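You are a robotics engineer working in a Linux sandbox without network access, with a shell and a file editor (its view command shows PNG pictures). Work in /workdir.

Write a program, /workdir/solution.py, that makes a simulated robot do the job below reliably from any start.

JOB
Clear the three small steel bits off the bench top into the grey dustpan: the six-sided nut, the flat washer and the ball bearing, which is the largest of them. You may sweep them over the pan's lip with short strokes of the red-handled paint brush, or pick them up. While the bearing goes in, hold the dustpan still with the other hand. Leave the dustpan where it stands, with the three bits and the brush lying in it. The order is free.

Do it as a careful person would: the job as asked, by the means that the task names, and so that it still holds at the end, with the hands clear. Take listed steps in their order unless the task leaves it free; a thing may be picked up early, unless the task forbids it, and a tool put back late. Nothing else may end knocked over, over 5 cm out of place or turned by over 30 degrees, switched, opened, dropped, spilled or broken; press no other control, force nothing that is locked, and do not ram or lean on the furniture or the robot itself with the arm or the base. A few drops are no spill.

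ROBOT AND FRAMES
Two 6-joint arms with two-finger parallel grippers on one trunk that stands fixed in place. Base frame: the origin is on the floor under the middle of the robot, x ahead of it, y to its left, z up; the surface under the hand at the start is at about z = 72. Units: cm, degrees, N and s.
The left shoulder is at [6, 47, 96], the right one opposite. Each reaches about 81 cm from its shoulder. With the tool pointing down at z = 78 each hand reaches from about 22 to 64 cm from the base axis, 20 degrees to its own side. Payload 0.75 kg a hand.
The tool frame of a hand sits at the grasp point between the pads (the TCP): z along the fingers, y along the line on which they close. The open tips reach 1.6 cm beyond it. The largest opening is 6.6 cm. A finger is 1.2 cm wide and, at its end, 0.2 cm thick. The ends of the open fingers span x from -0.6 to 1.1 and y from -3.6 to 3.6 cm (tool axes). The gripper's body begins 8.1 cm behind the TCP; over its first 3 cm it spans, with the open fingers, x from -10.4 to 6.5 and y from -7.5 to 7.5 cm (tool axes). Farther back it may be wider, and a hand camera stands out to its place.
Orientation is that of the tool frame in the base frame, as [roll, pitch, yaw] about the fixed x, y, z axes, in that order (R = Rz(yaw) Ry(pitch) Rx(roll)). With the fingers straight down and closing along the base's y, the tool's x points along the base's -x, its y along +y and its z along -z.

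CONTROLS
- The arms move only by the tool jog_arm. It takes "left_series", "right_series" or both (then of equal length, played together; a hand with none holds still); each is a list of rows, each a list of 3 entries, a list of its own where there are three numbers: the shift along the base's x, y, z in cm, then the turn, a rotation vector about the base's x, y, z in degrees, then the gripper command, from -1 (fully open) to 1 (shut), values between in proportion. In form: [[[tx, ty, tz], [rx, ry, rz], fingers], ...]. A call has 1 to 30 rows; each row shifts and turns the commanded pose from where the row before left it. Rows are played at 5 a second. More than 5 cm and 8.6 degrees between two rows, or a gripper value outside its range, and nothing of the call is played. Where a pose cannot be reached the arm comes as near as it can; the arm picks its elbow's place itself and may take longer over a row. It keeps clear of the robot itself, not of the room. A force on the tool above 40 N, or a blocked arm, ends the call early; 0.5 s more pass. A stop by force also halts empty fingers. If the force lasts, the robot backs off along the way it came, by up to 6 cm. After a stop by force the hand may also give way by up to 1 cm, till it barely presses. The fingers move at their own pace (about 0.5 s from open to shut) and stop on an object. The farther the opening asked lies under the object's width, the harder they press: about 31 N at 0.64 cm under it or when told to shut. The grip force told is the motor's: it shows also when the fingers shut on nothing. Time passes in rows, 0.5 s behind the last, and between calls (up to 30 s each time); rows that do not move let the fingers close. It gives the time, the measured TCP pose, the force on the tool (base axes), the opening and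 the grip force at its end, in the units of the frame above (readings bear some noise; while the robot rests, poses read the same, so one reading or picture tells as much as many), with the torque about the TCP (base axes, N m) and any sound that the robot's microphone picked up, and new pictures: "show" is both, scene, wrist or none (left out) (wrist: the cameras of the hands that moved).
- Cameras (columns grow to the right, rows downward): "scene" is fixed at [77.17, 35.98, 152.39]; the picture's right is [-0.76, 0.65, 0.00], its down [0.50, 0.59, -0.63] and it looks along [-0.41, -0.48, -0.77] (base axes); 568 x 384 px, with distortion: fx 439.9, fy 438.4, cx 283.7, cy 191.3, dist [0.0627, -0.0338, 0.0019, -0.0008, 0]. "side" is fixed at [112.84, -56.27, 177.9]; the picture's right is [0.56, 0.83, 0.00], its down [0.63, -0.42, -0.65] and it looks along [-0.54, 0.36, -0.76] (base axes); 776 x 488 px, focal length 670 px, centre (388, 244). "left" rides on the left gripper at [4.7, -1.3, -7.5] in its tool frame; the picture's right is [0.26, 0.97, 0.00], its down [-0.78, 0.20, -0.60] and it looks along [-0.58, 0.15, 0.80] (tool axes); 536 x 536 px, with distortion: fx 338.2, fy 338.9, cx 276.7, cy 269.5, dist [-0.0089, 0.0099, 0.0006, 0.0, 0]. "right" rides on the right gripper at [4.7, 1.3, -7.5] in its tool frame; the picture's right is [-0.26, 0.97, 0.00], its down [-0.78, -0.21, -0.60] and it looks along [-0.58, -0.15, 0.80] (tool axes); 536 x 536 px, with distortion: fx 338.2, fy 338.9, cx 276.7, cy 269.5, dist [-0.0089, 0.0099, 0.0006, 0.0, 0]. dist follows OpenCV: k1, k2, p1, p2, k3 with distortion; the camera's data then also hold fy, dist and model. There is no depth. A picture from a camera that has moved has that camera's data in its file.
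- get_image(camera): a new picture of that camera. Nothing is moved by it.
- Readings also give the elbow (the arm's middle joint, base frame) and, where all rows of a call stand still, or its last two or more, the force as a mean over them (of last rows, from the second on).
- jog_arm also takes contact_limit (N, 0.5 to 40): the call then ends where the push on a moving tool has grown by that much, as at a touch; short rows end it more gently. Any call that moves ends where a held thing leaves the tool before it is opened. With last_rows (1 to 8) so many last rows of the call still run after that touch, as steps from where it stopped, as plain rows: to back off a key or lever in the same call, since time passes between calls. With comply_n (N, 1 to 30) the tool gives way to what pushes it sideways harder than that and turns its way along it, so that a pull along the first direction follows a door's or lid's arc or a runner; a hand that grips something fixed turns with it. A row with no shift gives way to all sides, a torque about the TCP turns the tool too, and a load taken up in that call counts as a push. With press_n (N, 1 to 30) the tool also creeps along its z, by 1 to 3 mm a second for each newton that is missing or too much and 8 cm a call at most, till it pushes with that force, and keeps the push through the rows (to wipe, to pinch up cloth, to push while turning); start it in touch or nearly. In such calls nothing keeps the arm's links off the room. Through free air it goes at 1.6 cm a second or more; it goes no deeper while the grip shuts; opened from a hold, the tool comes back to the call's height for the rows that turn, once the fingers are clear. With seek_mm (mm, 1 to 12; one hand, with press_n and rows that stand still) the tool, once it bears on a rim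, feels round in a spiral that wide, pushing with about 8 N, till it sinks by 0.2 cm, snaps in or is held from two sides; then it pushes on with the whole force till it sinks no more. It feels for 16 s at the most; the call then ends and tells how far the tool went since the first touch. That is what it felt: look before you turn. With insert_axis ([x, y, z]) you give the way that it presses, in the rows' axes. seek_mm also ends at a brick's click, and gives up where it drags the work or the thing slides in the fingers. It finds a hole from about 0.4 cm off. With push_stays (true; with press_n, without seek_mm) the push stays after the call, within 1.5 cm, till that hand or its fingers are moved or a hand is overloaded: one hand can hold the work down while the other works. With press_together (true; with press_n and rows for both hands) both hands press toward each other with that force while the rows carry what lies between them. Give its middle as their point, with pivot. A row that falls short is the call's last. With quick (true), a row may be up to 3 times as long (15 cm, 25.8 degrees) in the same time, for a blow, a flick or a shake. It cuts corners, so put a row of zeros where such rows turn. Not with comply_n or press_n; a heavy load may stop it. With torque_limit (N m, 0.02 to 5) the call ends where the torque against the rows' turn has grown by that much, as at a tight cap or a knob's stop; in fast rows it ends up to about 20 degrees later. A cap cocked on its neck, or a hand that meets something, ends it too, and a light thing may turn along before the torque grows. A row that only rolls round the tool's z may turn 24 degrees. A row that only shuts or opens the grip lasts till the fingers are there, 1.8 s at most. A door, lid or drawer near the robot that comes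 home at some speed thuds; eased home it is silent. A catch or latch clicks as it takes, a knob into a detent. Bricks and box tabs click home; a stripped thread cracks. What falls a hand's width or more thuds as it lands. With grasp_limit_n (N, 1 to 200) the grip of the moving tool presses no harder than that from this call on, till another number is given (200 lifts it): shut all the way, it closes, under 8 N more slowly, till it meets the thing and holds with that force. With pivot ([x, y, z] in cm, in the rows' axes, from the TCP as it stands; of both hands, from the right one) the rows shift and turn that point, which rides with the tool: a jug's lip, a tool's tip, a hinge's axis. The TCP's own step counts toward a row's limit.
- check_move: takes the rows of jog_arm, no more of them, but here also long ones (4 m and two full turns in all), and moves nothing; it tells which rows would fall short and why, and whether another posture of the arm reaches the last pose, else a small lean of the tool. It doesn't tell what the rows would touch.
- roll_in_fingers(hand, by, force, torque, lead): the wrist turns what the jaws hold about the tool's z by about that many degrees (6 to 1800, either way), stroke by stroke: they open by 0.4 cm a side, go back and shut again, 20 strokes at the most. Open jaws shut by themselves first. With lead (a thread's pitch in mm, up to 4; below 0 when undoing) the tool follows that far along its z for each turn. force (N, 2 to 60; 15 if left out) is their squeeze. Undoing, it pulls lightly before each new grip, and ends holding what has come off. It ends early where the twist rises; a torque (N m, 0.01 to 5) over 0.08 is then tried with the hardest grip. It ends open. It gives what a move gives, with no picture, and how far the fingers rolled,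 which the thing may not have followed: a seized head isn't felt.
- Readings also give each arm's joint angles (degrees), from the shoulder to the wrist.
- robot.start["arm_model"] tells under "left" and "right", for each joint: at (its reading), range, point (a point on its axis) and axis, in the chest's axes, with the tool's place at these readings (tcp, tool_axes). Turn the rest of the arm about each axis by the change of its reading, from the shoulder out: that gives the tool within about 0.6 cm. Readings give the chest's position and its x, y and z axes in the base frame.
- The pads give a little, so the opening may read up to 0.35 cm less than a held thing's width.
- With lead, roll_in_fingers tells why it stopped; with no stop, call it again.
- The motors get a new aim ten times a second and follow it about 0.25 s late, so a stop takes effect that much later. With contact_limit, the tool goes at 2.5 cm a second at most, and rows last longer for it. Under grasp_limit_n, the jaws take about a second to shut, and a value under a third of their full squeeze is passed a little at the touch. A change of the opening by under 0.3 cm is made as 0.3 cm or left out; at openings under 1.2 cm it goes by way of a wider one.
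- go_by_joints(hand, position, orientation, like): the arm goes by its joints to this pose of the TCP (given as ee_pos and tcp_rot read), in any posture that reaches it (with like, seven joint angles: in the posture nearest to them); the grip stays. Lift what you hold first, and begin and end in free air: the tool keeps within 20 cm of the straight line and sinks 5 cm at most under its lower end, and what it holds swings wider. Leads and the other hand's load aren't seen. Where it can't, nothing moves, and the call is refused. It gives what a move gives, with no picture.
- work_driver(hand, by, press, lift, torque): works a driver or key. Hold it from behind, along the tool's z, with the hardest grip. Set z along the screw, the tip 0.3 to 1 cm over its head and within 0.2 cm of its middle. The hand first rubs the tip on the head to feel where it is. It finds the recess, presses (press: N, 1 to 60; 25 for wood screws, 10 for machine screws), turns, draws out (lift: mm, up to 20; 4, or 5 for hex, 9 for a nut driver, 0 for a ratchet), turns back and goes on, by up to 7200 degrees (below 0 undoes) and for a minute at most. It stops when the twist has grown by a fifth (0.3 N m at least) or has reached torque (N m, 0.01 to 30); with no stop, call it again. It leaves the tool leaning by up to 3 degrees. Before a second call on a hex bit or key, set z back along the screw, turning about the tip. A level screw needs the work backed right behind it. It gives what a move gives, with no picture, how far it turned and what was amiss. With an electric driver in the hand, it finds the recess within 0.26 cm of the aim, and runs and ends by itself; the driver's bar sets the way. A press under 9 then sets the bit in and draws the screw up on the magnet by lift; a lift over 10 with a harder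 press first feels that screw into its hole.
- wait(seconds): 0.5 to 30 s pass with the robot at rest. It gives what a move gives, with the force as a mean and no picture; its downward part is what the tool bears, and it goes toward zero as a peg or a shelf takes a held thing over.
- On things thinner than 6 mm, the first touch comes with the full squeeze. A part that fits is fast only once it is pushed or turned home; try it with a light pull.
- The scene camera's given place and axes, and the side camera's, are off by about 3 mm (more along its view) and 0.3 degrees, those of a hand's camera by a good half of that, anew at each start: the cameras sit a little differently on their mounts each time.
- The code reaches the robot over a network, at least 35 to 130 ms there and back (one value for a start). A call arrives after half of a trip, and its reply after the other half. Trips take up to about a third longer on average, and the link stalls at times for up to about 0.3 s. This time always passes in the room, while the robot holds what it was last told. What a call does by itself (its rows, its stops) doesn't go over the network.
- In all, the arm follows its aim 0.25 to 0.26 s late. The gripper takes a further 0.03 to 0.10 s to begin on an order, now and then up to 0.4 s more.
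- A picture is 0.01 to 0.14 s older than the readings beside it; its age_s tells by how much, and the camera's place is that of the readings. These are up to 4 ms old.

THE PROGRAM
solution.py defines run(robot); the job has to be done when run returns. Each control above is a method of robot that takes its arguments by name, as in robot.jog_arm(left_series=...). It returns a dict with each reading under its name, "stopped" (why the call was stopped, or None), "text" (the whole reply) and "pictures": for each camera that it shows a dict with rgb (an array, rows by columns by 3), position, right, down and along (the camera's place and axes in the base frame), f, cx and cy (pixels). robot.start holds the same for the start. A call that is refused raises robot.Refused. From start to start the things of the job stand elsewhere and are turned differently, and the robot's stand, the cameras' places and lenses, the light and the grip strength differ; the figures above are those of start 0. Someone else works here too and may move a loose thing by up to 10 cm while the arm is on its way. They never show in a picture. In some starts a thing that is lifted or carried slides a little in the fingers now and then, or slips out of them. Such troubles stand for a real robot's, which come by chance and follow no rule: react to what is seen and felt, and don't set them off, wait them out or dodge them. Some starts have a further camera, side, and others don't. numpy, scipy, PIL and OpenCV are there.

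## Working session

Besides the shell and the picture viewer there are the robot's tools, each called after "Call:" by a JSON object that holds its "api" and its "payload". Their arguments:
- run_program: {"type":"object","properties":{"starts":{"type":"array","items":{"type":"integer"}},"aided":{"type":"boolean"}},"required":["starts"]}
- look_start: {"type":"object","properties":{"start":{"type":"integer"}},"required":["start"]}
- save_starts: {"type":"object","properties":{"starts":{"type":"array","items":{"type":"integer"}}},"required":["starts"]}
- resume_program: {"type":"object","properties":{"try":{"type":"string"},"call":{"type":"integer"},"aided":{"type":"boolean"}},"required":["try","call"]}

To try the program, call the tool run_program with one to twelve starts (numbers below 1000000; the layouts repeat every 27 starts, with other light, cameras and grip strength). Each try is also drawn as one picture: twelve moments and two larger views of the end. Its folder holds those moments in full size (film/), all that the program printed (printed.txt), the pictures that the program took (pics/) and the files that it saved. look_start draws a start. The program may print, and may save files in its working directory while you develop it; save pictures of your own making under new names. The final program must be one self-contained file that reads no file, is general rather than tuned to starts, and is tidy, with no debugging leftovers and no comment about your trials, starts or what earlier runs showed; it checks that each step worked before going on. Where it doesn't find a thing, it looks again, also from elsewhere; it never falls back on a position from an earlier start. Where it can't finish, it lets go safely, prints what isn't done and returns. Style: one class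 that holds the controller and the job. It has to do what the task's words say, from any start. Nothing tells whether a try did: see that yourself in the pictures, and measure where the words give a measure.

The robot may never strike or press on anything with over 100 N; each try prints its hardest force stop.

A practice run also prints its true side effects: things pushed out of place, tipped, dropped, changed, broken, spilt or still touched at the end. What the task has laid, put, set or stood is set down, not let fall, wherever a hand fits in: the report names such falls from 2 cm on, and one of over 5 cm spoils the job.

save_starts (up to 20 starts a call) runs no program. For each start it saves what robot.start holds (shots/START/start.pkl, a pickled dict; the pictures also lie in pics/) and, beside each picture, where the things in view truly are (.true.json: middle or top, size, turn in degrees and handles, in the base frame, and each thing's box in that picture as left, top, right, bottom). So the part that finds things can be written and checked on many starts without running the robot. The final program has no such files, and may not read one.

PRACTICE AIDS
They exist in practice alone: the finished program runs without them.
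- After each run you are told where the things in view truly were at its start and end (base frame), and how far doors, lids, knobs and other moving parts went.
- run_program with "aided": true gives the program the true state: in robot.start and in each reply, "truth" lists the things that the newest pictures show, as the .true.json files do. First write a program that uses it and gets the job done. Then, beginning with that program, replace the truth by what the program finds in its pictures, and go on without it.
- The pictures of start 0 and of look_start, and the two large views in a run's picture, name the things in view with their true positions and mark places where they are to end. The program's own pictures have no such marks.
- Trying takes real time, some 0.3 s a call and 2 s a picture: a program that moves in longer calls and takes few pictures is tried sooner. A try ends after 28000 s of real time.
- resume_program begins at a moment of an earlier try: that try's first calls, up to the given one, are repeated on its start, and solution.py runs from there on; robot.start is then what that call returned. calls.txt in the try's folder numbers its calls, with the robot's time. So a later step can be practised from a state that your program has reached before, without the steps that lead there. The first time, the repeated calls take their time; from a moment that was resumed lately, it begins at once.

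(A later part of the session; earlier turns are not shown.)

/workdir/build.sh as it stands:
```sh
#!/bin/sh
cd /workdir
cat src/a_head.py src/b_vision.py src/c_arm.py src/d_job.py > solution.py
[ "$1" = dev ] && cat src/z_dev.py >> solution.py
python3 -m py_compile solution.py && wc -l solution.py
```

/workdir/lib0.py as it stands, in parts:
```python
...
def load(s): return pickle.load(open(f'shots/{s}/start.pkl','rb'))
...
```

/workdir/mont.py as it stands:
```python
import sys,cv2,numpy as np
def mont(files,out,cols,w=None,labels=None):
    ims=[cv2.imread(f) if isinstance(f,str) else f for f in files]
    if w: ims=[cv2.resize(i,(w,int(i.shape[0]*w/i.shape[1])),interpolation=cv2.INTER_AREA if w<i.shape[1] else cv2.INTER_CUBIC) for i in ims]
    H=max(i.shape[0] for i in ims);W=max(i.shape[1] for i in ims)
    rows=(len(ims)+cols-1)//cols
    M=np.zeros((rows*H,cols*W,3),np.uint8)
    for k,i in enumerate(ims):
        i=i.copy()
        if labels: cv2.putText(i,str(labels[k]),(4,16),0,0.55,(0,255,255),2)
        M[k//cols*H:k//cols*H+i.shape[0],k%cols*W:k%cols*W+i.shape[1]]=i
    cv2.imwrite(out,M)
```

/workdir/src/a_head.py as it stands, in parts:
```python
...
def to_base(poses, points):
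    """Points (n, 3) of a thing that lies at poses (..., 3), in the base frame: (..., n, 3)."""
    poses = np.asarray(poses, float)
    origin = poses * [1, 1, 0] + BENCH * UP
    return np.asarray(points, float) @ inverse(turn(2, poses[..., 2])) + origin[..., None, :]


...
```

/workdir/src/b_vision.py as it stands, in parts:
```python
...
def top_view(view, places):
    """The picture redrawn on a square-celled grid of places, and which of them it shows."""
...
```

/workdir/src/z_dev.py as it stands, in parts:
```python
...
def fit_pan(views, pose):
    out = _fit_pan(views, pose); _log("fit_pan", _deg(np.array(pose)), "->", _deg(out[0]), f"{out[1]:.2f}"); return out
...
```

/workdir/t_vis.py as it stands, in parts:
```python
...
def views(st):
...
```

View /workdir/runs/006_start15/film.png

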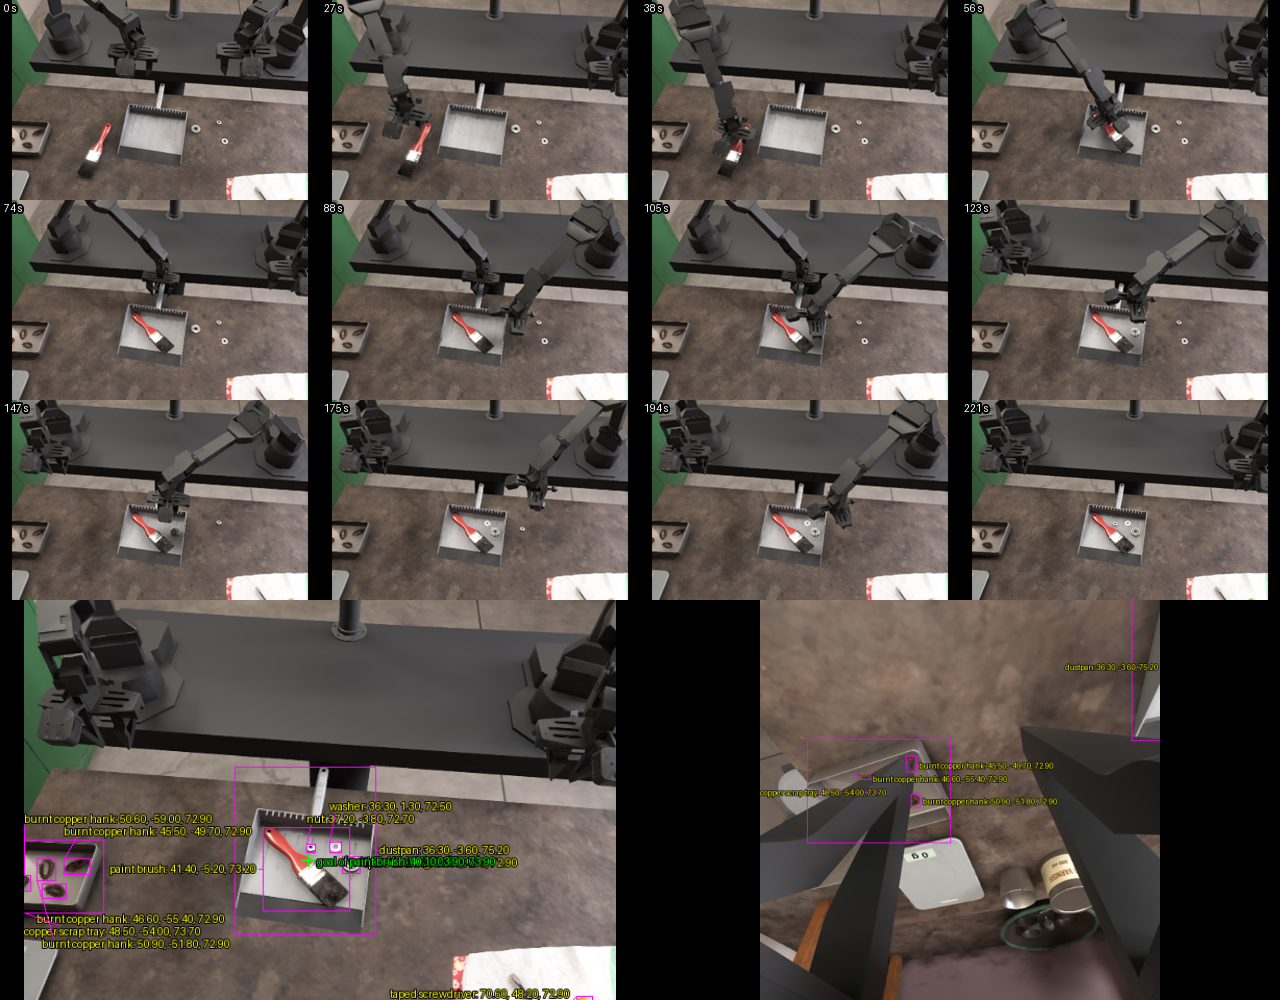

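```bash
cd /workdir
cut -c1-210 runs/006_start15/log.txt | head -120
```

```text
look #0 l z105.9 reg shift [-0.62 -0.06  0.03] twist [ 2.08  1.   -0.52]
look #1 r z100.4 reg shift [-0.71  0.01  0.04] twist [ 0.88 -0.82 -2.69]
  follow l n6 at [32.92 37.66 97.13] miss [-0.08  0.07  0.13] 0.5 sag [ 0.37 -0.1  -0.15 -0.43  0.53  0.31] F[12.6, -4.5, 1.9] w6.6
  travel height 25
  follow r n9 at [ 32.79 -37.64  97.18] miss [-0.21 -0.03  0.18] 0.7 sag [-0.37 -0.37  0.03  0.69  0.53 -0.8 ] F[13.5, 5.7, 1.4] w6.6
  travel height 25
look #2 l z97.1 reg shift [-0.72  0.12  0.13] twist [ 1.77  1.15 -1.26]
look #3 r z97.1 reg shift [-0.48  0.14 -0.07] twist [ 0.78 -0.72 -3.03]
> search  [call 6 t=6.3]
  fit_pan [35.6 -3.2 -5. ] -> [35.6  -3.58 -3.51] 0.56
  fit_pan [ 81.8  29.2 125. ] -> [ 80.72  28.2  123.68] 0.21
  fit_pan [ 45.2  -4.4 175. ] -> [ 45.5   -4.2  176.49] 0.22
  fit_pan [ 67.4  41.2 -30. ] -> [ 67.48  41.7  -25.07] 0.18
  bits bearing:37.1/12.8=0.70,39.9/-22.9=0.32 washer:41.1/24.3=0.74,66.0/24.5=0.29,64.6/34.0=0.29 nut:33.0/22.2=0.74,64.7/44.5=0.42,61.2/44.9=0.41
  fit_brush [ 49.2 -24.4 -10. ] -> [ 49.3 -24.7 -10. ] 0.88 level 0.0
  fit_brush [ 40.52 -23.01 170.  ] -> [ 40.57 -23.11 168.51] 0.64 level 0.0
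  fit_brush [  68.67   40.4  -150.  ] -> [  68.97   40.45 -150.46] 0.55 level 0.0
  fit_brush [77.2 44.4 30. ] -> [76.7  45.25 34.76] 0.51 level 0.0
search pan [35.6  -3.58 -3.51] ([36.2, -3.6, 75.2], -4.0, 0) brush [ 49.3 -24.7 -10. ] ([50.1, -24.9, 72.8], -11.0, 0) bearing [37.1 12.8  0. ] ([38.0, 12.8, 72.5], 177.0, 0) washer [41.1 24.3  0. ] ([42.0, 24.
> put_away brush [call 6 t=6.3]
  plan brush right cost 1.2 direct True tilt 0 w2.1 yaw -10 goal [ 5. -1.]
  > sight brush [call 6 t=6.3]
    follow r n7 at [ 46.03 -24.37  84.99] miss [-0.18 -0.22 -0.11] 0.7 sag [-0.3  -1.04  1.44  0.17 -0.74 -0.65] F[-12.9, -7.8, 1.8] w4.3
    travel height 11.5
    look #4 r z85.1 reg shift [-0.63 -0.04 -0.12] twist [ 0.83 -1.   -2.95]
    fit_brush [ 50.  -25.2 -10. ] -> [ 49.55 -24.95 -10.52] 0.98 level 0.0
    fit_brush [ 39.72 -23.01 170.  ] -> [ 40.27 -23.11 168.51] 0.73 level 0.0
    fit_brush [  49.2  -24.4 -130. ] -> [  49.4   -24.75 -121.35] 0.81 level 0.0
    fit_brush [ 35.72 -22.21 170.  ] -> [ 35.32 -22.61 171.55] 0.78 level 0.0
    fit_brush [ 49.55 -24.95 -10.52] -> [ 49.55 -24.95 -10.52] 0.98 level 0.0
    spot brush near [ 49.3 -24.7 -10. ] -> [ 49.55 -24.95 -10.52] truth ([50.1, -24.9, 72.8], -11.0, 0)
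    plan brush right cost 1.2 direct True tilt 0 w2.1 yaw -11 goal [ 5. -1.]
  > pick brush [call 8 t=26.6]
    follow r n3 at [ 46.49 -24.16  81.46] miss [ 0.03  0.22 -0.14] 0.7 sag [-0.22 -0.71  1.14  0.52 -0.82 -0.1 ] F[-14.2, -6.5, 2.9] w4.3
    follow r n4 at [ 46.3  -24.57  76.35] miss [-0.16 -0.19 -0.05] 0.6 sag [-0.25 -0.96  1.77  0.2  -1.13 -0.48] F[2.4, 2.3, 5.2] w4.3
    look #5 r z76.5 - shift [-0.63 -0.04 -0.12] twist [ 0.83 -1.   -2.95]
    fit_brush [ 49.55 -24.95 -10.52] -> [ 49.75 -25.05 -11.03] 0.90 level 0.0
    spot brush near [ 49.55 -24.95 -10.52] -> [ 49.75 -25.05 -11.03] truth ([50.1, -24.9, 72.8], -11.0, 0)
    > touch  [call 11 t=30.4]
      follow r n2 at [ 46.61 -24.28  74.57] miss [-0.05  0.17  0.07] 0.2 sag [-0.12 -1.    1.66  0.48 -0.99 -0.52] F[-13.4, -6.3, 6.0] w4.3
      follow r n1 at [ 46.64 -24.63  74.44] miss [-0.02 -0.18 -0.06] 0.2 sag [-0.24 -1.03  1.96  0.28 -1.19 -0.52] F[-2.1, -0.6, 3.7] w4.3
      follow r n1 at [ 46.56 -24.28  74.61] miss [-0.1   0.17  0.11] 0.7 sag [-0.09 -0.92  1.45  0.59 -0.29 -0.52] F[-12.5, -8.5, 4.7] w4.3
      follow r n1 at [ 46.84 -24.57  74.4 ] miss [ 0.18 -0.12 -0.1 ] 0.5 sag [-0.23 -0.87  1.59  0.28 -0.9  -0.52] F[9.0, 5.6, -1.6] w4.3
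      follow r n1 at [ 46.51 -24.39  74.24] miss [-0.15  0.06  0.04] 0.2 sag [-0.23 -0.87  1.59  0.28 -0.9  -0.52] F[-14.5, -8.7, 5.1] w4.3
      follow r n1 at [ 46.96 -24.33  74.08] miss [0.3  0.12 0.08] 0.7 sag [-0.23 -0.87  1.59  0.28 -0.9  -0.52] F[-5.6, -1.7, 5.1] w4.3
      follow r n1 at [ 46.44 -24.46  73.81] miss [-0.22 -0.01  0.01] 0.5 sag [-0.23 -0.87  1.59  0.28 -0.9  -0.52] F[1.4, -0.8, 4.2] w4.3
      follow r n1 at [ 46.68 -24.33  73.59] miss [ 0.02  0.12 -0.01] 0.3 sag [-0.23 -0.87  1.59  0.28 -0.9  -0.52] F[-12.4, -6.3, 5.2] w4.3
      follow r n1 at [ 46.78 -24.33  73.52] miss [0.12 0.12 0.12] 0.4 sag [-0.23 -0.87  1.59  0.28 -0.9  -0.52] F[-9.3, -4.6, 6.6] w4.3
      follow r n1 at [ 46.8  -24.37  73.44] miss [0.14 0.08 0.24] 0.5 sag [-0.23 -0.87  1.59  0.28 -0.9  -0.52] F[0.5, 1.5, 10.0] w4.28
      follow r n1 at [ 46.82 -24.29  73.45] miss [0.16 0.16 0.45] 0.5 sag [-0.23 -0.87  1.59  0.28 -0.9  -0.52] F[-3.8, -2.8, 13.1] w4.21
    touch height -0.15
    look #6 r z73.6 - shift [-0.63 -0.04  0.03] twist [ 0.83 -1.   -2.95]
    fit_brush [ 49.75 -25.05 -11.03] -> [ 49.9  -25.1  -11.03] 0.81 level 0.0
    spot brush near [ 49.75 -25.05 -11.03] -> [ 49.9  -25.1  -11.03] truth ([50.1, -24.9, 72.8], -11.0, 0)
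    fingers r 0.0 -> 2.37 at [ 46.89 -24.27  73.6 ] F[-13.7, -8.9, 12.5] 32.4
  > set_down brush [call 24 t=42.6]
    choose_goal [40.53 -4.88 48.99] in pan [ 5. -1.]
    follow r n6 at [ 46.52 -24.26  80.65] miss [-0.3   0.05 -0.95] 1.8 sag [-0.23  0.73  0.77  0.5   0.06 -0.61] F[1.9, -0.2, -9.5] w2.37
    follow r n1 at [ 46.83 -24.36  81.46] miss [ 0.01 -0.05 -0.14] 0.4 sag [-0.25  0.69  1.17  0.37 -0.6  -0.36] F[16.2, 9.0, -7.2] w2.37
    follow r n14 at [38.25 -7.02 82.95] miss [-0.21  0.23  1.05] 1.1 sag [-0.3  -0.32  0.88  1.5   0.42 -0.61] F[-13.3, -15.4, 0.3] w2.37
    travel height 8
    look #7 r z82.9 REGFAIL shift [-0.63 -0.04  0.03] twist [ 0.83 -1.   -2.95]
    fit_brush [40.31 -4.63 48.75] -> [39.91 -4.28 52.65] 0.82 level 9.4
    follow r n4 at [38.88 -7.75 76.67] miss [ 0.18 -0.24 -0.23] 0.7 sag [-0.51 -0.4   1.56  1.16 -0.5  -0.72] F[-1.2, -0.5, 4.9] w2.37
    > touch  [call 29 t=51.1]
      follow r n2 at [38.62 -7.24 74.97] miss [-0.08  0.27  0.17] 0.6 sag [-0.38 -0.63  1.64  1.55 -0.85 -0.95] F[-8.6, -11.2, 4.5] w2.37
      follow r n1 at [38.62 -7.76 74.88] miss [-0.08 -0.25  0.08] 0.7 sag [-0.38 -0.79  1.79  1.21 -0.26 -0.74] F[-12.6, -15.2, 4.3] w2.37
      follow r n1 at [38.76 -7.29 74.73] miss [ 0.06  0.22 -0.07] 0.4 sag [-0.38 -0.46  1.27  1.59 -0.26 -0.93] F[-11.9, -13.3, 4.8] w2.37
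      follow r n1 at [38.81 -7.64 74.56] miss [ 0.11 -0.13 -0.24] 0.3 sag [-0.38 -0.18  1.25  1.24 -0.26 -0.98] F[9.7, 10.2, -4.2] w2.37
      follow r n1 at [38.52 -7.51 74.32] miss [-0.18 -0.   -0.18] 0.2 sag [-0.38 -0.18  1.25  1.24 -0.26 -0.98] F[5.2, 4.3, 2.3] w2.37
      follow r n1 at [38.59 -7.51 74.46] miss [-0.11 -0.    0.16] 0.3 sag [-0.38 -0.18  1.25  1.24 -0.26 -0.98] F[-12.4, -13.7, 3.2] w2.37
      follow r n1 at [38.95 -7.37 74.39] miss [0.25 0.14 0.29] 0.8 sag [-0.38 -0.18  1.25  1.24 -0.26 -0.98] F[-9.6, -8.7, 4.3] w2.37
    touch height 0.49
    fingers r 3.3 -> 3.38 at [38.99 -7.33 74.4 ] F[-10.4, -11.7, 4.6] 0.1
    follow r n7 at [38.94 -7.42 84.32] miss [ 0.04 -0.01 -0.78] 1.2 sag [-0.38  1.31  0.08  1.52  0.62 -1.26] F[0.2, 1.6, -7.8] w3.38
    look #8 r z84.3 reg shift [-0.74  0.08  0.1 ] twist [ 0.92 -0.67 -2.93]
    fit_brush [40.4 -5.2 50. ] -> [40.8  -5.05 48.45] 0.97 level 0.0
    fit_brush [77.2 42.  40. ] -> [77.25 41.85 39.54] 0.79 level 0.0
    fit_brush [ 40.4  -5.2 -70. ] -> [ 40.75  -5.25 -64.33] 0.83 level 0.0
    fit_brush [  34.46  -12.13 -130.  ] -> [  34.66  -11.93 -132.01] 0.72 level 0.0
    fit_brush [40.8  -5.05 48.45] -> [40.7  -5.15 48.45] 0.97 level 0.3
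    spot brush near [40.53 -4.88 48.99] -> [40.7  -5.15 48.45] truth ([41.3, -5.2, 73.2], 48.0, 0)
  follow r n1 at [38.84 -7.3  85.11] miss [-0.   -0.01  0.02] 0.0 sag [-0.38  1.29  0.09  1.52  0.63 -1.26] F[0.8, 0.7, -8.6] w3.38
> put_away bearing [call 40 t=62.8]
  plan bearing left cost 4.1 direct True tilt 0 w3.5 yaw 270 goal [3.3 8.4]
  > hold_pan  [call 40 t=62.8]
    follow r n18 at [22.43 -2.66 88.73] miss [0.2  0.1  0.37] 1.6 sag [-0.09  2.03 -1.84  0.4   2.99 -0.36] F[7.2, 20.4, -1.8] w6.07
    travel height 11.5
    look #9 r z88.6 REGFAIL shift [-0.74  0.08  0.1 ] twist [ 0.92 -0.67 -2.93]
    fit_pan [35.6  -3.58 -3.51] -> [34.38 -3.8  -5.86] 0.29
    follow r n8 at [23.09 -2.78 77.9 ] miss [-0.14  0.04  1.04] 0.8 sag [-0.07  0.45 -1.22  0.87  3.28 -0.45] F[0.4, 3.1, 5.4] w6.07
    follow r n1 at [23.37 -2.81 76.95] miss [0.14 0.01 0.09] 0.6 sag [-0.07  0.19 -0.88  0.52  2.74 -0.46] F[-5.4, -12.9, 4.8] w6.07
    follow r n1 at [23.12 -2.8  76.75] miss [-0.11  0.02 -0.11] 0.5 sag [-0.01  0.53 -1.3   0.82  3.27 -0.46] F[-6.1, -15.0, 3.5] w6.07
    follow r n1 at [23.17 -3.   76.45] miss [-0.06 -0.18 -0.41] 0.6 sag [ 0.1   0.86 -0.94  0.42  2.84 -0.51] F[4.1, 13.4, -5.0] w6.07
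    fingers r 0.0 -> 2.14 at [23.16 -3.04 76.4 ] F[1.8, 7.0, 0.1] 32.7
  plan bearing left cost 0.9 direct True tilt 0 w3.5 yaw 270 goal [3.3 8.4]
  > sight bearing [call 47 t=75.0]
    follow l n13 at [36.87 12.55 84.7 ] miss [-0.23  0.11 -0.4 ] 0.8 sag [ 0.42  0.18  0.21 -0.89  0.45  1.08] F[-9.0, 9.9, 2.6] w5.7
    travel height 11.5
    look #10 l z84.6 reg shift [-0.63 -0.24 -0.17] twist [ 2.59  1.76 -1.22]
    bits bearing:37.2/12.7=0.82 washer:31.5/1.0=0.33,31.0/-2.2=0.30 nut:31.2/-3.2=0.34
    spot bearing near [37.1 12.8  0. ] -> [37.24 12.7   0.  ] truth ([38.0, 12.8, 72.5], 177.0, 0)
    plan bearing left cost 0.6 direct True tilt 0 w3.5 yaw 270 goal [3.3 8.4]
  > pick bearing [call 49 t=78.8]
    follow l n2 at [37.06 12.47 81.59] miss [-0.18  0.13 -0.01] 0.6 sag [ 0.57  0.03  0.53 -1.42  0.64  1.28] F[1.3, -3.2, 5.7] w5.7
    follow l n4 at [37.22 12.37 76.39] miss [-0.02  0.03 -0.01] 0.4 sag [ 0.61 -0.    0.63 -1.55  0.61  1.85] F[2.6, -1.6, 5.3] w5.7
    look #11 l z76.6 - shift [-0.63 -0.24 -0.17] twist [ 2.59  1.76 -1.22]
    bits bearing:37.3/12.7=0.81 washer:34.1/9.7=0.27 nut:
    spot bearing near [37.24 12.7   0.  ] -> [37.28 12.68  0.  ] truth ([38.0, 12.8, 72.5], 177.0, 0)
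    > touch  [call 52 t=83.3]
      follow l n2 at [37.31 12.16 74.58] miss [ 0.03 -0.16  0.08] 0.3 sag [ 0.61  0.03  0.37 -1.55  0.72  1.57] F[-8.8, 9.8, 5.5] w5.7
      follow l n1 at [37.04 12.3  74.33] miss [-0.24 -0.02 -0.17] 0.2 sag [ 0.39  0.03  0.71 -1.58  0.4   1.53] F[3.4, -3.3, 4.6] w5.7
      follow l n1 at [37.16 12.41 74.44] miss [-0.12  0.09 -0.06] 0.4 sag [ 0.43  0.03  0.78 -1.58  0.66  1.53] F[-4.1, 3.4, 3.8] w5.7
      follow l n1 at [37.42 12.29 74.45] miss [ 0.14 -0.03 -0.05] 0.4 sag [ 0.43  0.03  0.79 -1.6   0.24  1.48] F[-5.7, 4.9, 3.4] w5.7
      follow l n1 at [37.29 12.33 74.44] miss [0.01 0.01 0.24] 0.5 sag [ 0.43  0.03  0.79 -1.6   0.24  1.48] F[-10.1, 11.3, 4.2] w5.7
      follow l n1 at [37.21 12.31 74.19] miss [-0.07 -0.01  0.19] 0.4 sag [ 0.43  0.03  0.79 -1.6   0.24  1.48] F[0.8, -1.8, 4.3] w5.7
      follow l n1 at [37.2  12.44 73.85] miss [-0.08  0.12  0.05] 0.5 sag [ 0.43  0.03  0.79 -1.6   0.24  1.48] F[-1.9, 0.3, 5.9] w5.7
      follow l n1 at [37.19 12.47 73.67] miss [-0.09  0.15  0.07] 0.5 sag [ 0.43  0.03  0.79 -1.6   0.24  1.48] F[-1.0, 0.8, 8.5] w5.68
      follow l n1 at [37.22 12.47 73.66] miss [-0.06  0.15  0.26] 0.4 sag [ 0.43  0.03  0.79 -1.6   0.24  1.48] F[2.1, -3.7, 11.2] w5.63
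      follow l n1 at [37.29 12.41 73.68] miss [0.01 0.09 0.48] 0.8 sag [ 0.43  0.03  0.79 -1.6   0.24  1.48] F[-14.3, 14.0, 11.2] w5.61
```

```bash
cd /workdir && cut -c1-190 runs/006_start15/log.txt | tail -n +121 | grep -v "^      follow" | sed 's/sag \[[^]]*\]//' | head -130
```

```text
    touch height 0.08
    look #12 l z73.8 - shift [-0.63 -0.24 -0.25] twist [ 2.59  1.76 -1.22]
    bits bearing:37.3/12.7=0.74 washer: nut:34.4/10.0=0.26
    spot bearing near [37.28 12.68  0.  ] -> [37.26 12.66  0.  ] truth ([38.0, 12.8, 72.5], 177.0, 0)
    fingers l 0.0 -> 3.38 at [37.54 12.29 73.58] F[-5.9, 5.8, 8.8] 33.0
  > set_down bearing [call 64 t=95.1]
    choose_goal [ 39.41   4.6  -83.51] in pan [3.3 8.4]
    follow l n5 at [37.39 12.55 79.97] miss [-0.14  0.22 -0.63] 1.5  F[3.8, -3.4, -8.3] w3.38
    follow l n1 at [37.43 12.37 80.49] miss [-0.1   0.04 -0.11] 0.1  F[11.8, -12.9, -6.6] w3.38
    follow l n5 at [39.73  4.07 81.72] miss [ 0.28 -0.17  0.82] 1.3  F[-13.9, 18.1, 0.0] w3.38
    travel height 7
    follow l n4 at [39.07  4.19 76.63] miss [-0.38 -0.05 -0.27] 0.5  F[-3.9, 3.7, 4.7] w3.38
    follow l n1 at [39.7   4.3  77.22] miss [0.25 0.06 0.32] 0.3  F[-14.6, 16.1, 2.8] w3.38
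    follow l n1 at [39.37  4.04 76.8 ] miss [-0.08 -0.2  -0.1 ] 0.2  F[3.4, -3.6, 4.6] w3.38
    > touch  [call 70 t=103.2]
    touch height 0.14
    fingers l 4.7 -> 4.67 at [39.52  3.93 74.02] F[-8.8, 9.3, 6.2] 0.0
    follow l n7 at [39.57  4.16 84.02] miss [ 0.09  0.17 -1.08] 1.6  F[-0.6, 1.3, -9.1] w4.67
    follow l n1 at [39.36  3.96 85.11] miss [-0.12 -0.03  0.01] 0.6  F[15.5, -20.5, -3.3] w4.67
    look #13 l z85.4 reg shift [-0.72 -0.03 -0.2 ] twist [ 1.98  1.05 -1.05]
    bits bearing:39.5/4.4=0.57 washer:30.5/-1.6=0.33,30.9/1.5=0.28 nut:31.1/4.7=0.39,47.7/4.3=0.27,38.8/9.3=0.26
    spot bearing near [ 39.41   4.6  -83.51] -> [39.53  4.42  0.  ] truth ([40.3, 4.5, 73.0], -177.0, 0)
  fingers r 4.5 -> 4.53 at [23.26 -3.1  76.68] F[-2.5, -8.4, -2.1] 0.1
  follow r n6 at [22.57 -3.   84.56] miss [ 0.05  0.02 -0.5 ] 0.9  F[0.1, -1.0, -8.7] w4.53
> put_away washer [call 82 t=116.8]
  plan washer left cost 1.3 direct True tilt 0 w2.4 yaw 330 goal [-0.3  4.8]
  > sight washer [call 82 t=116.8]
      travel height 25
    follow l n8 at [41.75 24.08 85.65] miss [ 0.34 -0.04  0.55] 1.4  F[12.9, -9.2, -3.4] w4.67
    travel height 11.5
    look #14 l z85.8 reg shift [-0.73 -0.02 -0.11] twist [ 1.64  0.97 -1.66]
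    bits bearing: washer:41.2/24.3=0.84 nut:56.5/24.9=0.32
    spot washer near [41.1 24.3  0. ] -> [41.18 24.26  0.  ] truth ([42.0, 24.3, 72.1], -36.0, 0)
    plan washer left cost 1.3 direct True tilt 0 w2.4 yaw 330 goal [-0.3  4.8]
  > pick washer [call 85 t=125.7]
    follow l n3 at [41.52 24.14 82.26] miss [0.03 0.06 0.66] 1.0  F[2.1, -2.3, 6.7] w4.67
    follow l n4 at [41.57 24.19 76.31] miss [ 0.08  0.11 -0.09] 0.2  F[-10.1, 6.4, 6.5] w4.67
    look #15 l z76.4 - shift [-0.73 -0.02 -0.11] twist [ 1.64  0.97 -1.66]
    bits bearing: washer:41.2/24.4=0.79 nut:
    spot washer near [41.18 24.26  0.  ] -> [41.22 24.36  0.  ] truth ([42.0, 24.3, 72.1], -36.0, 0)
    > touch  [call 88 t=130.5]
    touch height 0.08
    look #16 l z73.8 - shift [-0.73 -0.02 -0.19] twist [ 1.64  0.97 -1.66]
    bits bearing: washer:41.2/24.4=0.74 nut:
    spot washer near [41.22 24.36  0.  ] -> [41.2 24.4  0. ] truth ([42.0, 24.3, 72.1], -36.0, 0)
    fingers l 0.0 -> 2.28 at [41.75 24.23 73.57] F[-11.6, 7.9, 7.4] 32.9
  > set_down washer [call 99 t=141.4]
    choose_goal [35.59  1.23 -3.51] in pan [-0.3  4.8]
    follow l n5 at [41.61 24.3  79.99] miss [-0.07  0.09 -0.61] 1.0  F[2.9, -0.3, -8.9] w2.28
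    follow l n1 at [41.66 24.18 80.56] miss [-0.02 -0.03 -0.04] 0.5  F[12.0, -8.5, -5.7] w2.28
    follow l n12 at [35.78  1.18 81.49] miss [-0.17 -0.03  0.59] 1.1  F[-11.4, 18.9, 2.1] w2.28
    travel height 7
    follow l n3 at [36.3   0.95 76.94] miss [ 0.35 -0.26  0.04] 1.1  F[1.8, -4.5, 4.2] w2.28
    follow l n1 at [35.64  1.53 76.69] miss [-0.31  0.32 -0.21] 1.1  F[7.8, -9.7, -2.9] w2.28
    follow l n1 at [36.03  1.15 76.83] miss [ 0.08 -0.06 -0.07] 0.6  F[-4.1, 6.8, -1.9] w2.28
    > touch  [call 105 t=150.8]
    touch height 0.57
    fingers l 3.6 -> 3.56 at [35.93  1.   74.48] F[-6.7, 6.6, 2.4] 0.1
    follow l n7 at [35.87  1.33 84.63] miss [-0.02  0.24 -0.47] 0.8  F[0.9, 1.4, -7.7] w3.56
    look #17 l z84.8 reg shift [-0.6  -0.06 -0.2 ] twist [ 1.88  0.87 -1.06]
    bits bearing:39.3/4.3=0.54 washer:35.5/1.0=0.57 nut:32.7/6.7=0.49,32.3/0.6=0.47,32.3/-2.5=0.43
    spot washer near [35.59  1.23 -3.51] -> [35.53  1.05  0.  ] truth ([36.3, 1.1, 72.5], -10.0, 0)
> put_away nut [call 115 t=161.1]
  plan nut left cost 3.9 direct True tilt 10 w1.74 yaw 320 goal [ 0.9 -0. ]
  > sight nut [call 115 t=161.1]
    follow l n6 at [35.26 20.1  85.71] miss [ 0.29 -0.45  0.62] 1.6  F[11.6, -11.8, -4.0] w3.98
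    travel height 11.5
    look #18 l z85.9 reg shift [-0.62  0.03 -0.05] twist [ 1.55  1.05 -1.6 ]
    bits bearing: washer: nut:33.1/22.2=0.85,43.9/16.4=0.25
    spot nut near [33.  22.2  0. ] -> [33.08 22.22  0.  ] truth ([33.9, 22.3, 72.4], -152.0, 0)
    plan nut left cost 4.1 direct True tilt 10 w1.74 yaw 320 goal [ 0.9 -0. ]
  > pick nut [call 117 t=164.5]
    follow l n3 at [34.65 20.83 82.17] miss [ 0.08 -0.14  0.58] 0.8  F[2.6, -0.4, 6.1] w3.98
    follow l n4 at [33.29 22.01 76.44] miss [-0.2   0.14  0.05] 0.2  F[2.2, -2.1, 6.3] w3.98
    look #19 l z76.5 - shift [-0.62  0.03 -0.05] twist [ 1.55  1.05 -1.6 ]
    bits bearing: washer: nut:
    spot nut near [33.08 22.22  0.  ] -> None truth ([37.6, 15.5, 72.4], -111.0, 0)
    ! pick the nut isn't under the hand any more
  ! put_away the nut isn't under the hand any more
  follow l n6 at [34.54 21.1  84.52] miss [ 0.1   0.04 -0.49] 1.1  F[-0.3, 1.0, -9.5] w3.98
> put_away nut [call 121 t=171.4]
  plan nut left cost 4.2 direct True tilt 10 w1.74 yaw 260 goal [ 0.9 -0. ]
  > sight nut [call 121 t=171.4]
    follow l n9 at [32.82 19.62 85.24] miss [ 0.19 -0.07  0.15] 0.5  F[10.1, -11.9, -3.4] w3.98
    travel height 11.5
    look #20 l z85.3 reg shift [-0.56 -0.32  0.01] twist [ 2.87  1.62 -1.58]
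    bits bearing: washer:38.6/9.6=0.31 nut:36.6/15.5=0.65
    spot nut near [33.08 22.22  0.  ] -> [36.64 15.46  0.  ] truth ([37.6, 15.5, 72.4], -111.0, 0)
    plan nut left cost 3.6 direct True tilt 10 w1.74 yaw 290 goal [ 0.9 -0. ]
    follow l n5 at [37.45 13.03 85.46] miss [-0.07 -0.02  0.36] 1.0  F[-12.2, 12.8, -0.2] w3.98
    travel height 11.5
    look #21 l z85.5 reg shift [-0.58 -0.   -0.08] twist [ 1.97  1.04 -1.37]
    bits bearing:39.7/4.3=0.48 washer: nut:36.8/15.5=0.71,38.7/9.7=0.29,48.6/23.3=0.27
    spot nut near [36.64 15.46  0.  ] -> [36.78 15.48  0.  ] truth ([37.6, 15.5, 72.4], -111.0, 0)
    plan nut left cost 4.0 direct True tilt 10 w1.74 yaw 290 goal [ 0.9 -0. ]
  > pick nut [call 125 t=178.3]
    follow l n3 at [37.41 13.71 81.45] miss [-0.04  0.06 -0.14] 0.5  F[2.9, -1.5, 5.4] w3.98
    follow l n4 at [36.95 14.87 76.42] miss [-0.01 -0.1   0.03] 0.5  F[2.3, -3.2, 5.5] w3.98
    look #22 l z76.5 - shift [-0.58 -0.   -0.08] twist [ 1.97  1.04 -1.37]
    bits bearing: washer: nut:36.8/15.5=0.62
    spot nut near [36.78 15.48  0.  ] -> [36.76 15.46  0.  ] truth ([37.6, 15.5, 72.4], -111.0, 0)
    > touch  [call 128 t=183.0]
    touch height 0.04
    look #23 l z73.7 - shift [-0.58 -0.   -0.12] twist [ 1.97  1.04 -1.37]
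    bits bearing: washer: nut:36.7/15.5=0.72
    spot nut near [36.76 15.46  0.  ] -> [36.74 15.5   0.  ] truth ([37.6, 15.5, 72.4], -111.0, 0)
    fingers l 0.0 -> 1.7 at [37.05 14.84 73.6 ] F[4.0, -5.7, 15.1] 32.7
  > set_down nut [call 137 t=191.3]
    choose_goal [ 36.5   -3.64 156.49] in pan [ 0.9 -0. ]
    follow l n5 at [37.22 13.96 79.59] miss [-0.2   0.23 -0.92] 1.1  F[1.0, 0.7, -9.3] w1.73
    follow l n1 at [37.42 13.66 80.62] miss [ 0.   -0.07  0.11] 0.3  F[7.0, -7.6, -6.3] w1.73
    follow l n31 at [35.   -3.49 81.85] miss [ 0.13 -0.57  0.96] 1.3  F[-9.9, 18.3, 2.6] w1.73
    travel height 7
    follow l n4 at [36.07 -3.37 77.02] miss [0.07 0.05 0.13] 0.4  F[-10.8, 18.6, 4.3] w1.73
    > touch  [call 142 t=203.3]
    touch height 0.14
    fingers l 2.9 -> 2.9 at [35.96 -3.77 74.03] F[-3.5, 4.4, 6.8] 0.1
    follow l n7 at [33.73 -2.71 83.53] miss [-0.43  0.23 -1.48] 2.1  F[10.3, -18.1, -4.9] w2.92
    follow l n1 at [34.14 -3.04 85.04] miss [-0.02 -0.1   0.03] 0.3  F[10.0, -19.2, -3.8] w2.92
    look #24 l z85.2 REGFAIL shift [-0.58 -0.   -0.12] twist [ 1.97  1.04 -1.37]
    bits bearing:39.4/4.3=0.53 washer:35.4/1.3=0.63,29.9/-10.4=0.37 nut:36.3/-3.8=0.66,30.4/-5.6=0.39,30.5/-0.9=0.39
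    spot nut near [ 36.5   -3.64 156.49] -> [36.32 -3.76  0.  ] truth ([37.2, -3.8, 72.7], 115.0, 0)
  follow l n29 at [32.81 37.62 97.41] miss [-0.19  0.02  0.41] 3.4  F[11.7, -5.1, 1.3] w2.92
  travel height 25
```

```bash
cd /workdir && cat > showv.py <<'E'
import sys,pickle,glob,cv2,numpy as np
from mont import mont
run=glob.glob(f'runs/{int(sys.argv[1]):03d}_*')[0]
V=pickle.load(open(run+'/views.pkl','rb'))
idx=eval(sys.argv[2]) if len(sys.argv)>2 else range(len(V))
ims=[]
for i in idx:
    im=V[i]['rgb'][...,::-1].copy()
    c,_=cv2.findContours((~V[i]['seen']).astype(np.uint8),cv2.RETR_LIST,cv2.CHAIN_APPROX_NONE);cv2.drawContours(im,c,-1,(255,0,255),1)
    ims.append(im)
n=len(ims);cols=min(n,5 if n>8 else 4 if n>6 else 3)
mont(ims,'v/a.png',cols,w=min(536,1500//cols),labels=list(idx))
E
python3 showv.py 6 "[4,5,6,7,8,9,10,11,12,13,14,15,16,17,18]"
```

```text
(no output)
```

View /workdir/v/a.png

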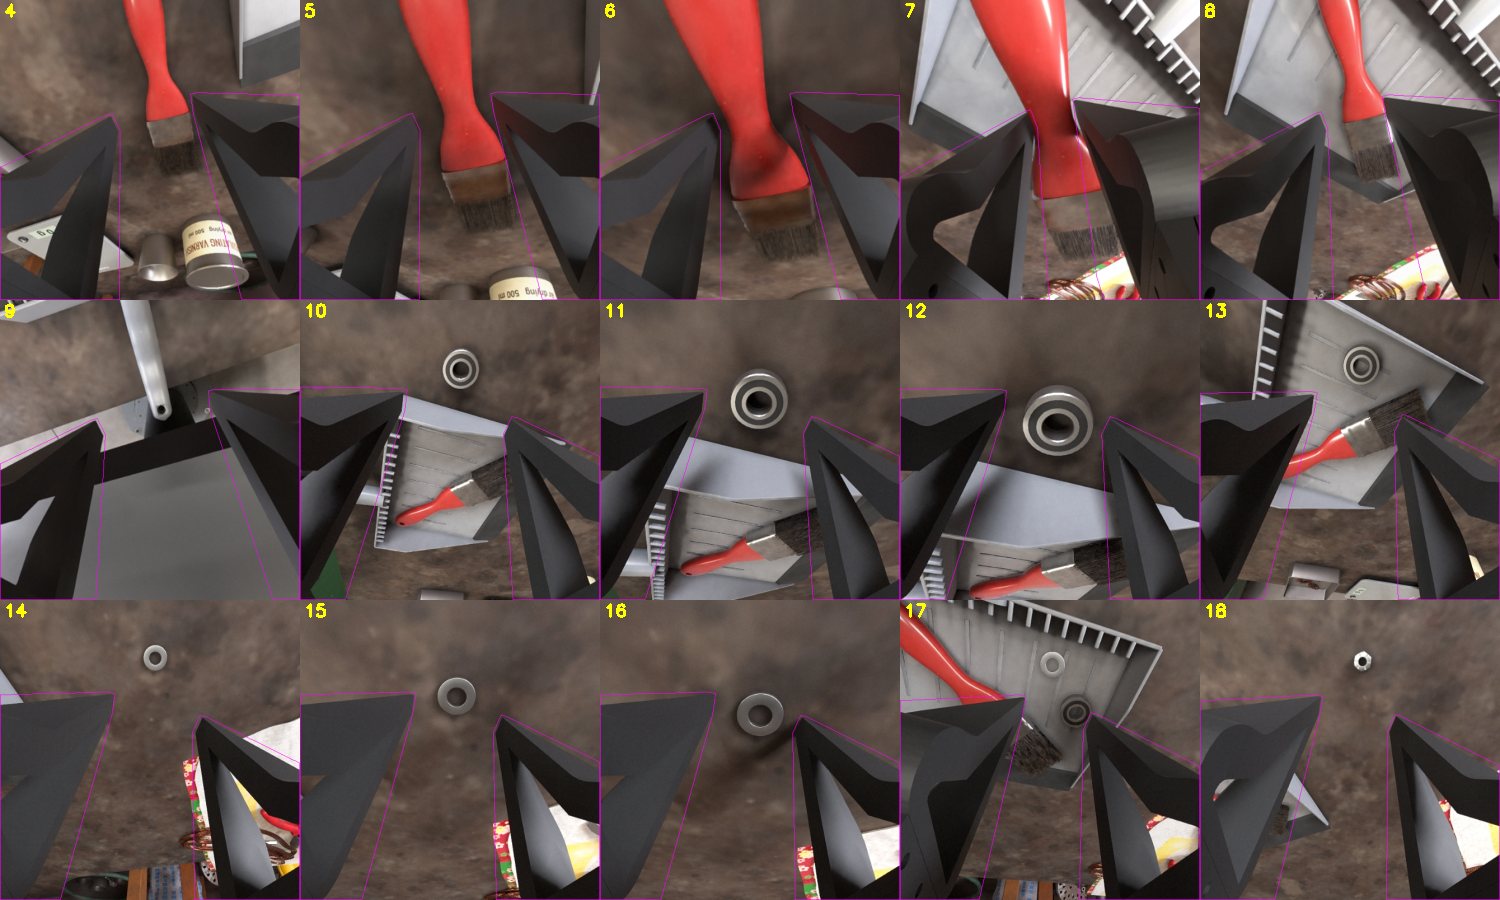

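```bash
cd /workdir && cat > vlib.py <<'E'
from t_plan import *
import pickle,glob
from mont import mont
def runviews(n):
    run=glob.glob(f'runs/{n:03d}_*')[0];out=[]
    for d in pickle.load(open(run+'/views.pkl','rb')):
        v=SimpleNamespace(**d);v.rgb=v.rgb.astype(np.float32);v.seen=v.seen.astype(np.float32);v.fields={};out.append(v)
    return out
def bgr(a): return np.clip(a,0,255).astype(np.uint8)[...,::-1].copy()
E
cat > t3.py <<'E'
from vlib import *
V=runviews(6);ims=[]
for i in (13,17,24,8):
    v=V[i];pan,m=fit_pan([v],v.pan);print(pan,m)
    xs=np.arange(-8,4,0.025);ys=np.arange(-14,14,0.025)
    P=np.stack(np.meshgrid(xs,ys,[5.2],indexing='ij'),-1)[:,:,0]
    top=bgr(top_view(v,to_base(pan,P.reshape(-1,3)).reshape(P.shape))[0])
    for x in (-5,-4,-3,-2,-1):
        r=int((x+8)/0.025);top[r,::6]=(0,0,255);cv2.putText(top,str(x),(0,r),0,0.5,(0,255,255))
    ims.append(top[80:360])
mont(ims,'v/a.png',1)
E
python3 t3.py
```

```text
[35.7 -3.8 -0.1] 0.5100799
[35.5 -4.4 -0.1] 0.49788314
[35.5 -3.5 -0.1] 0.4586047
[35.8 -3.5 -0.1] 0.5259091
```

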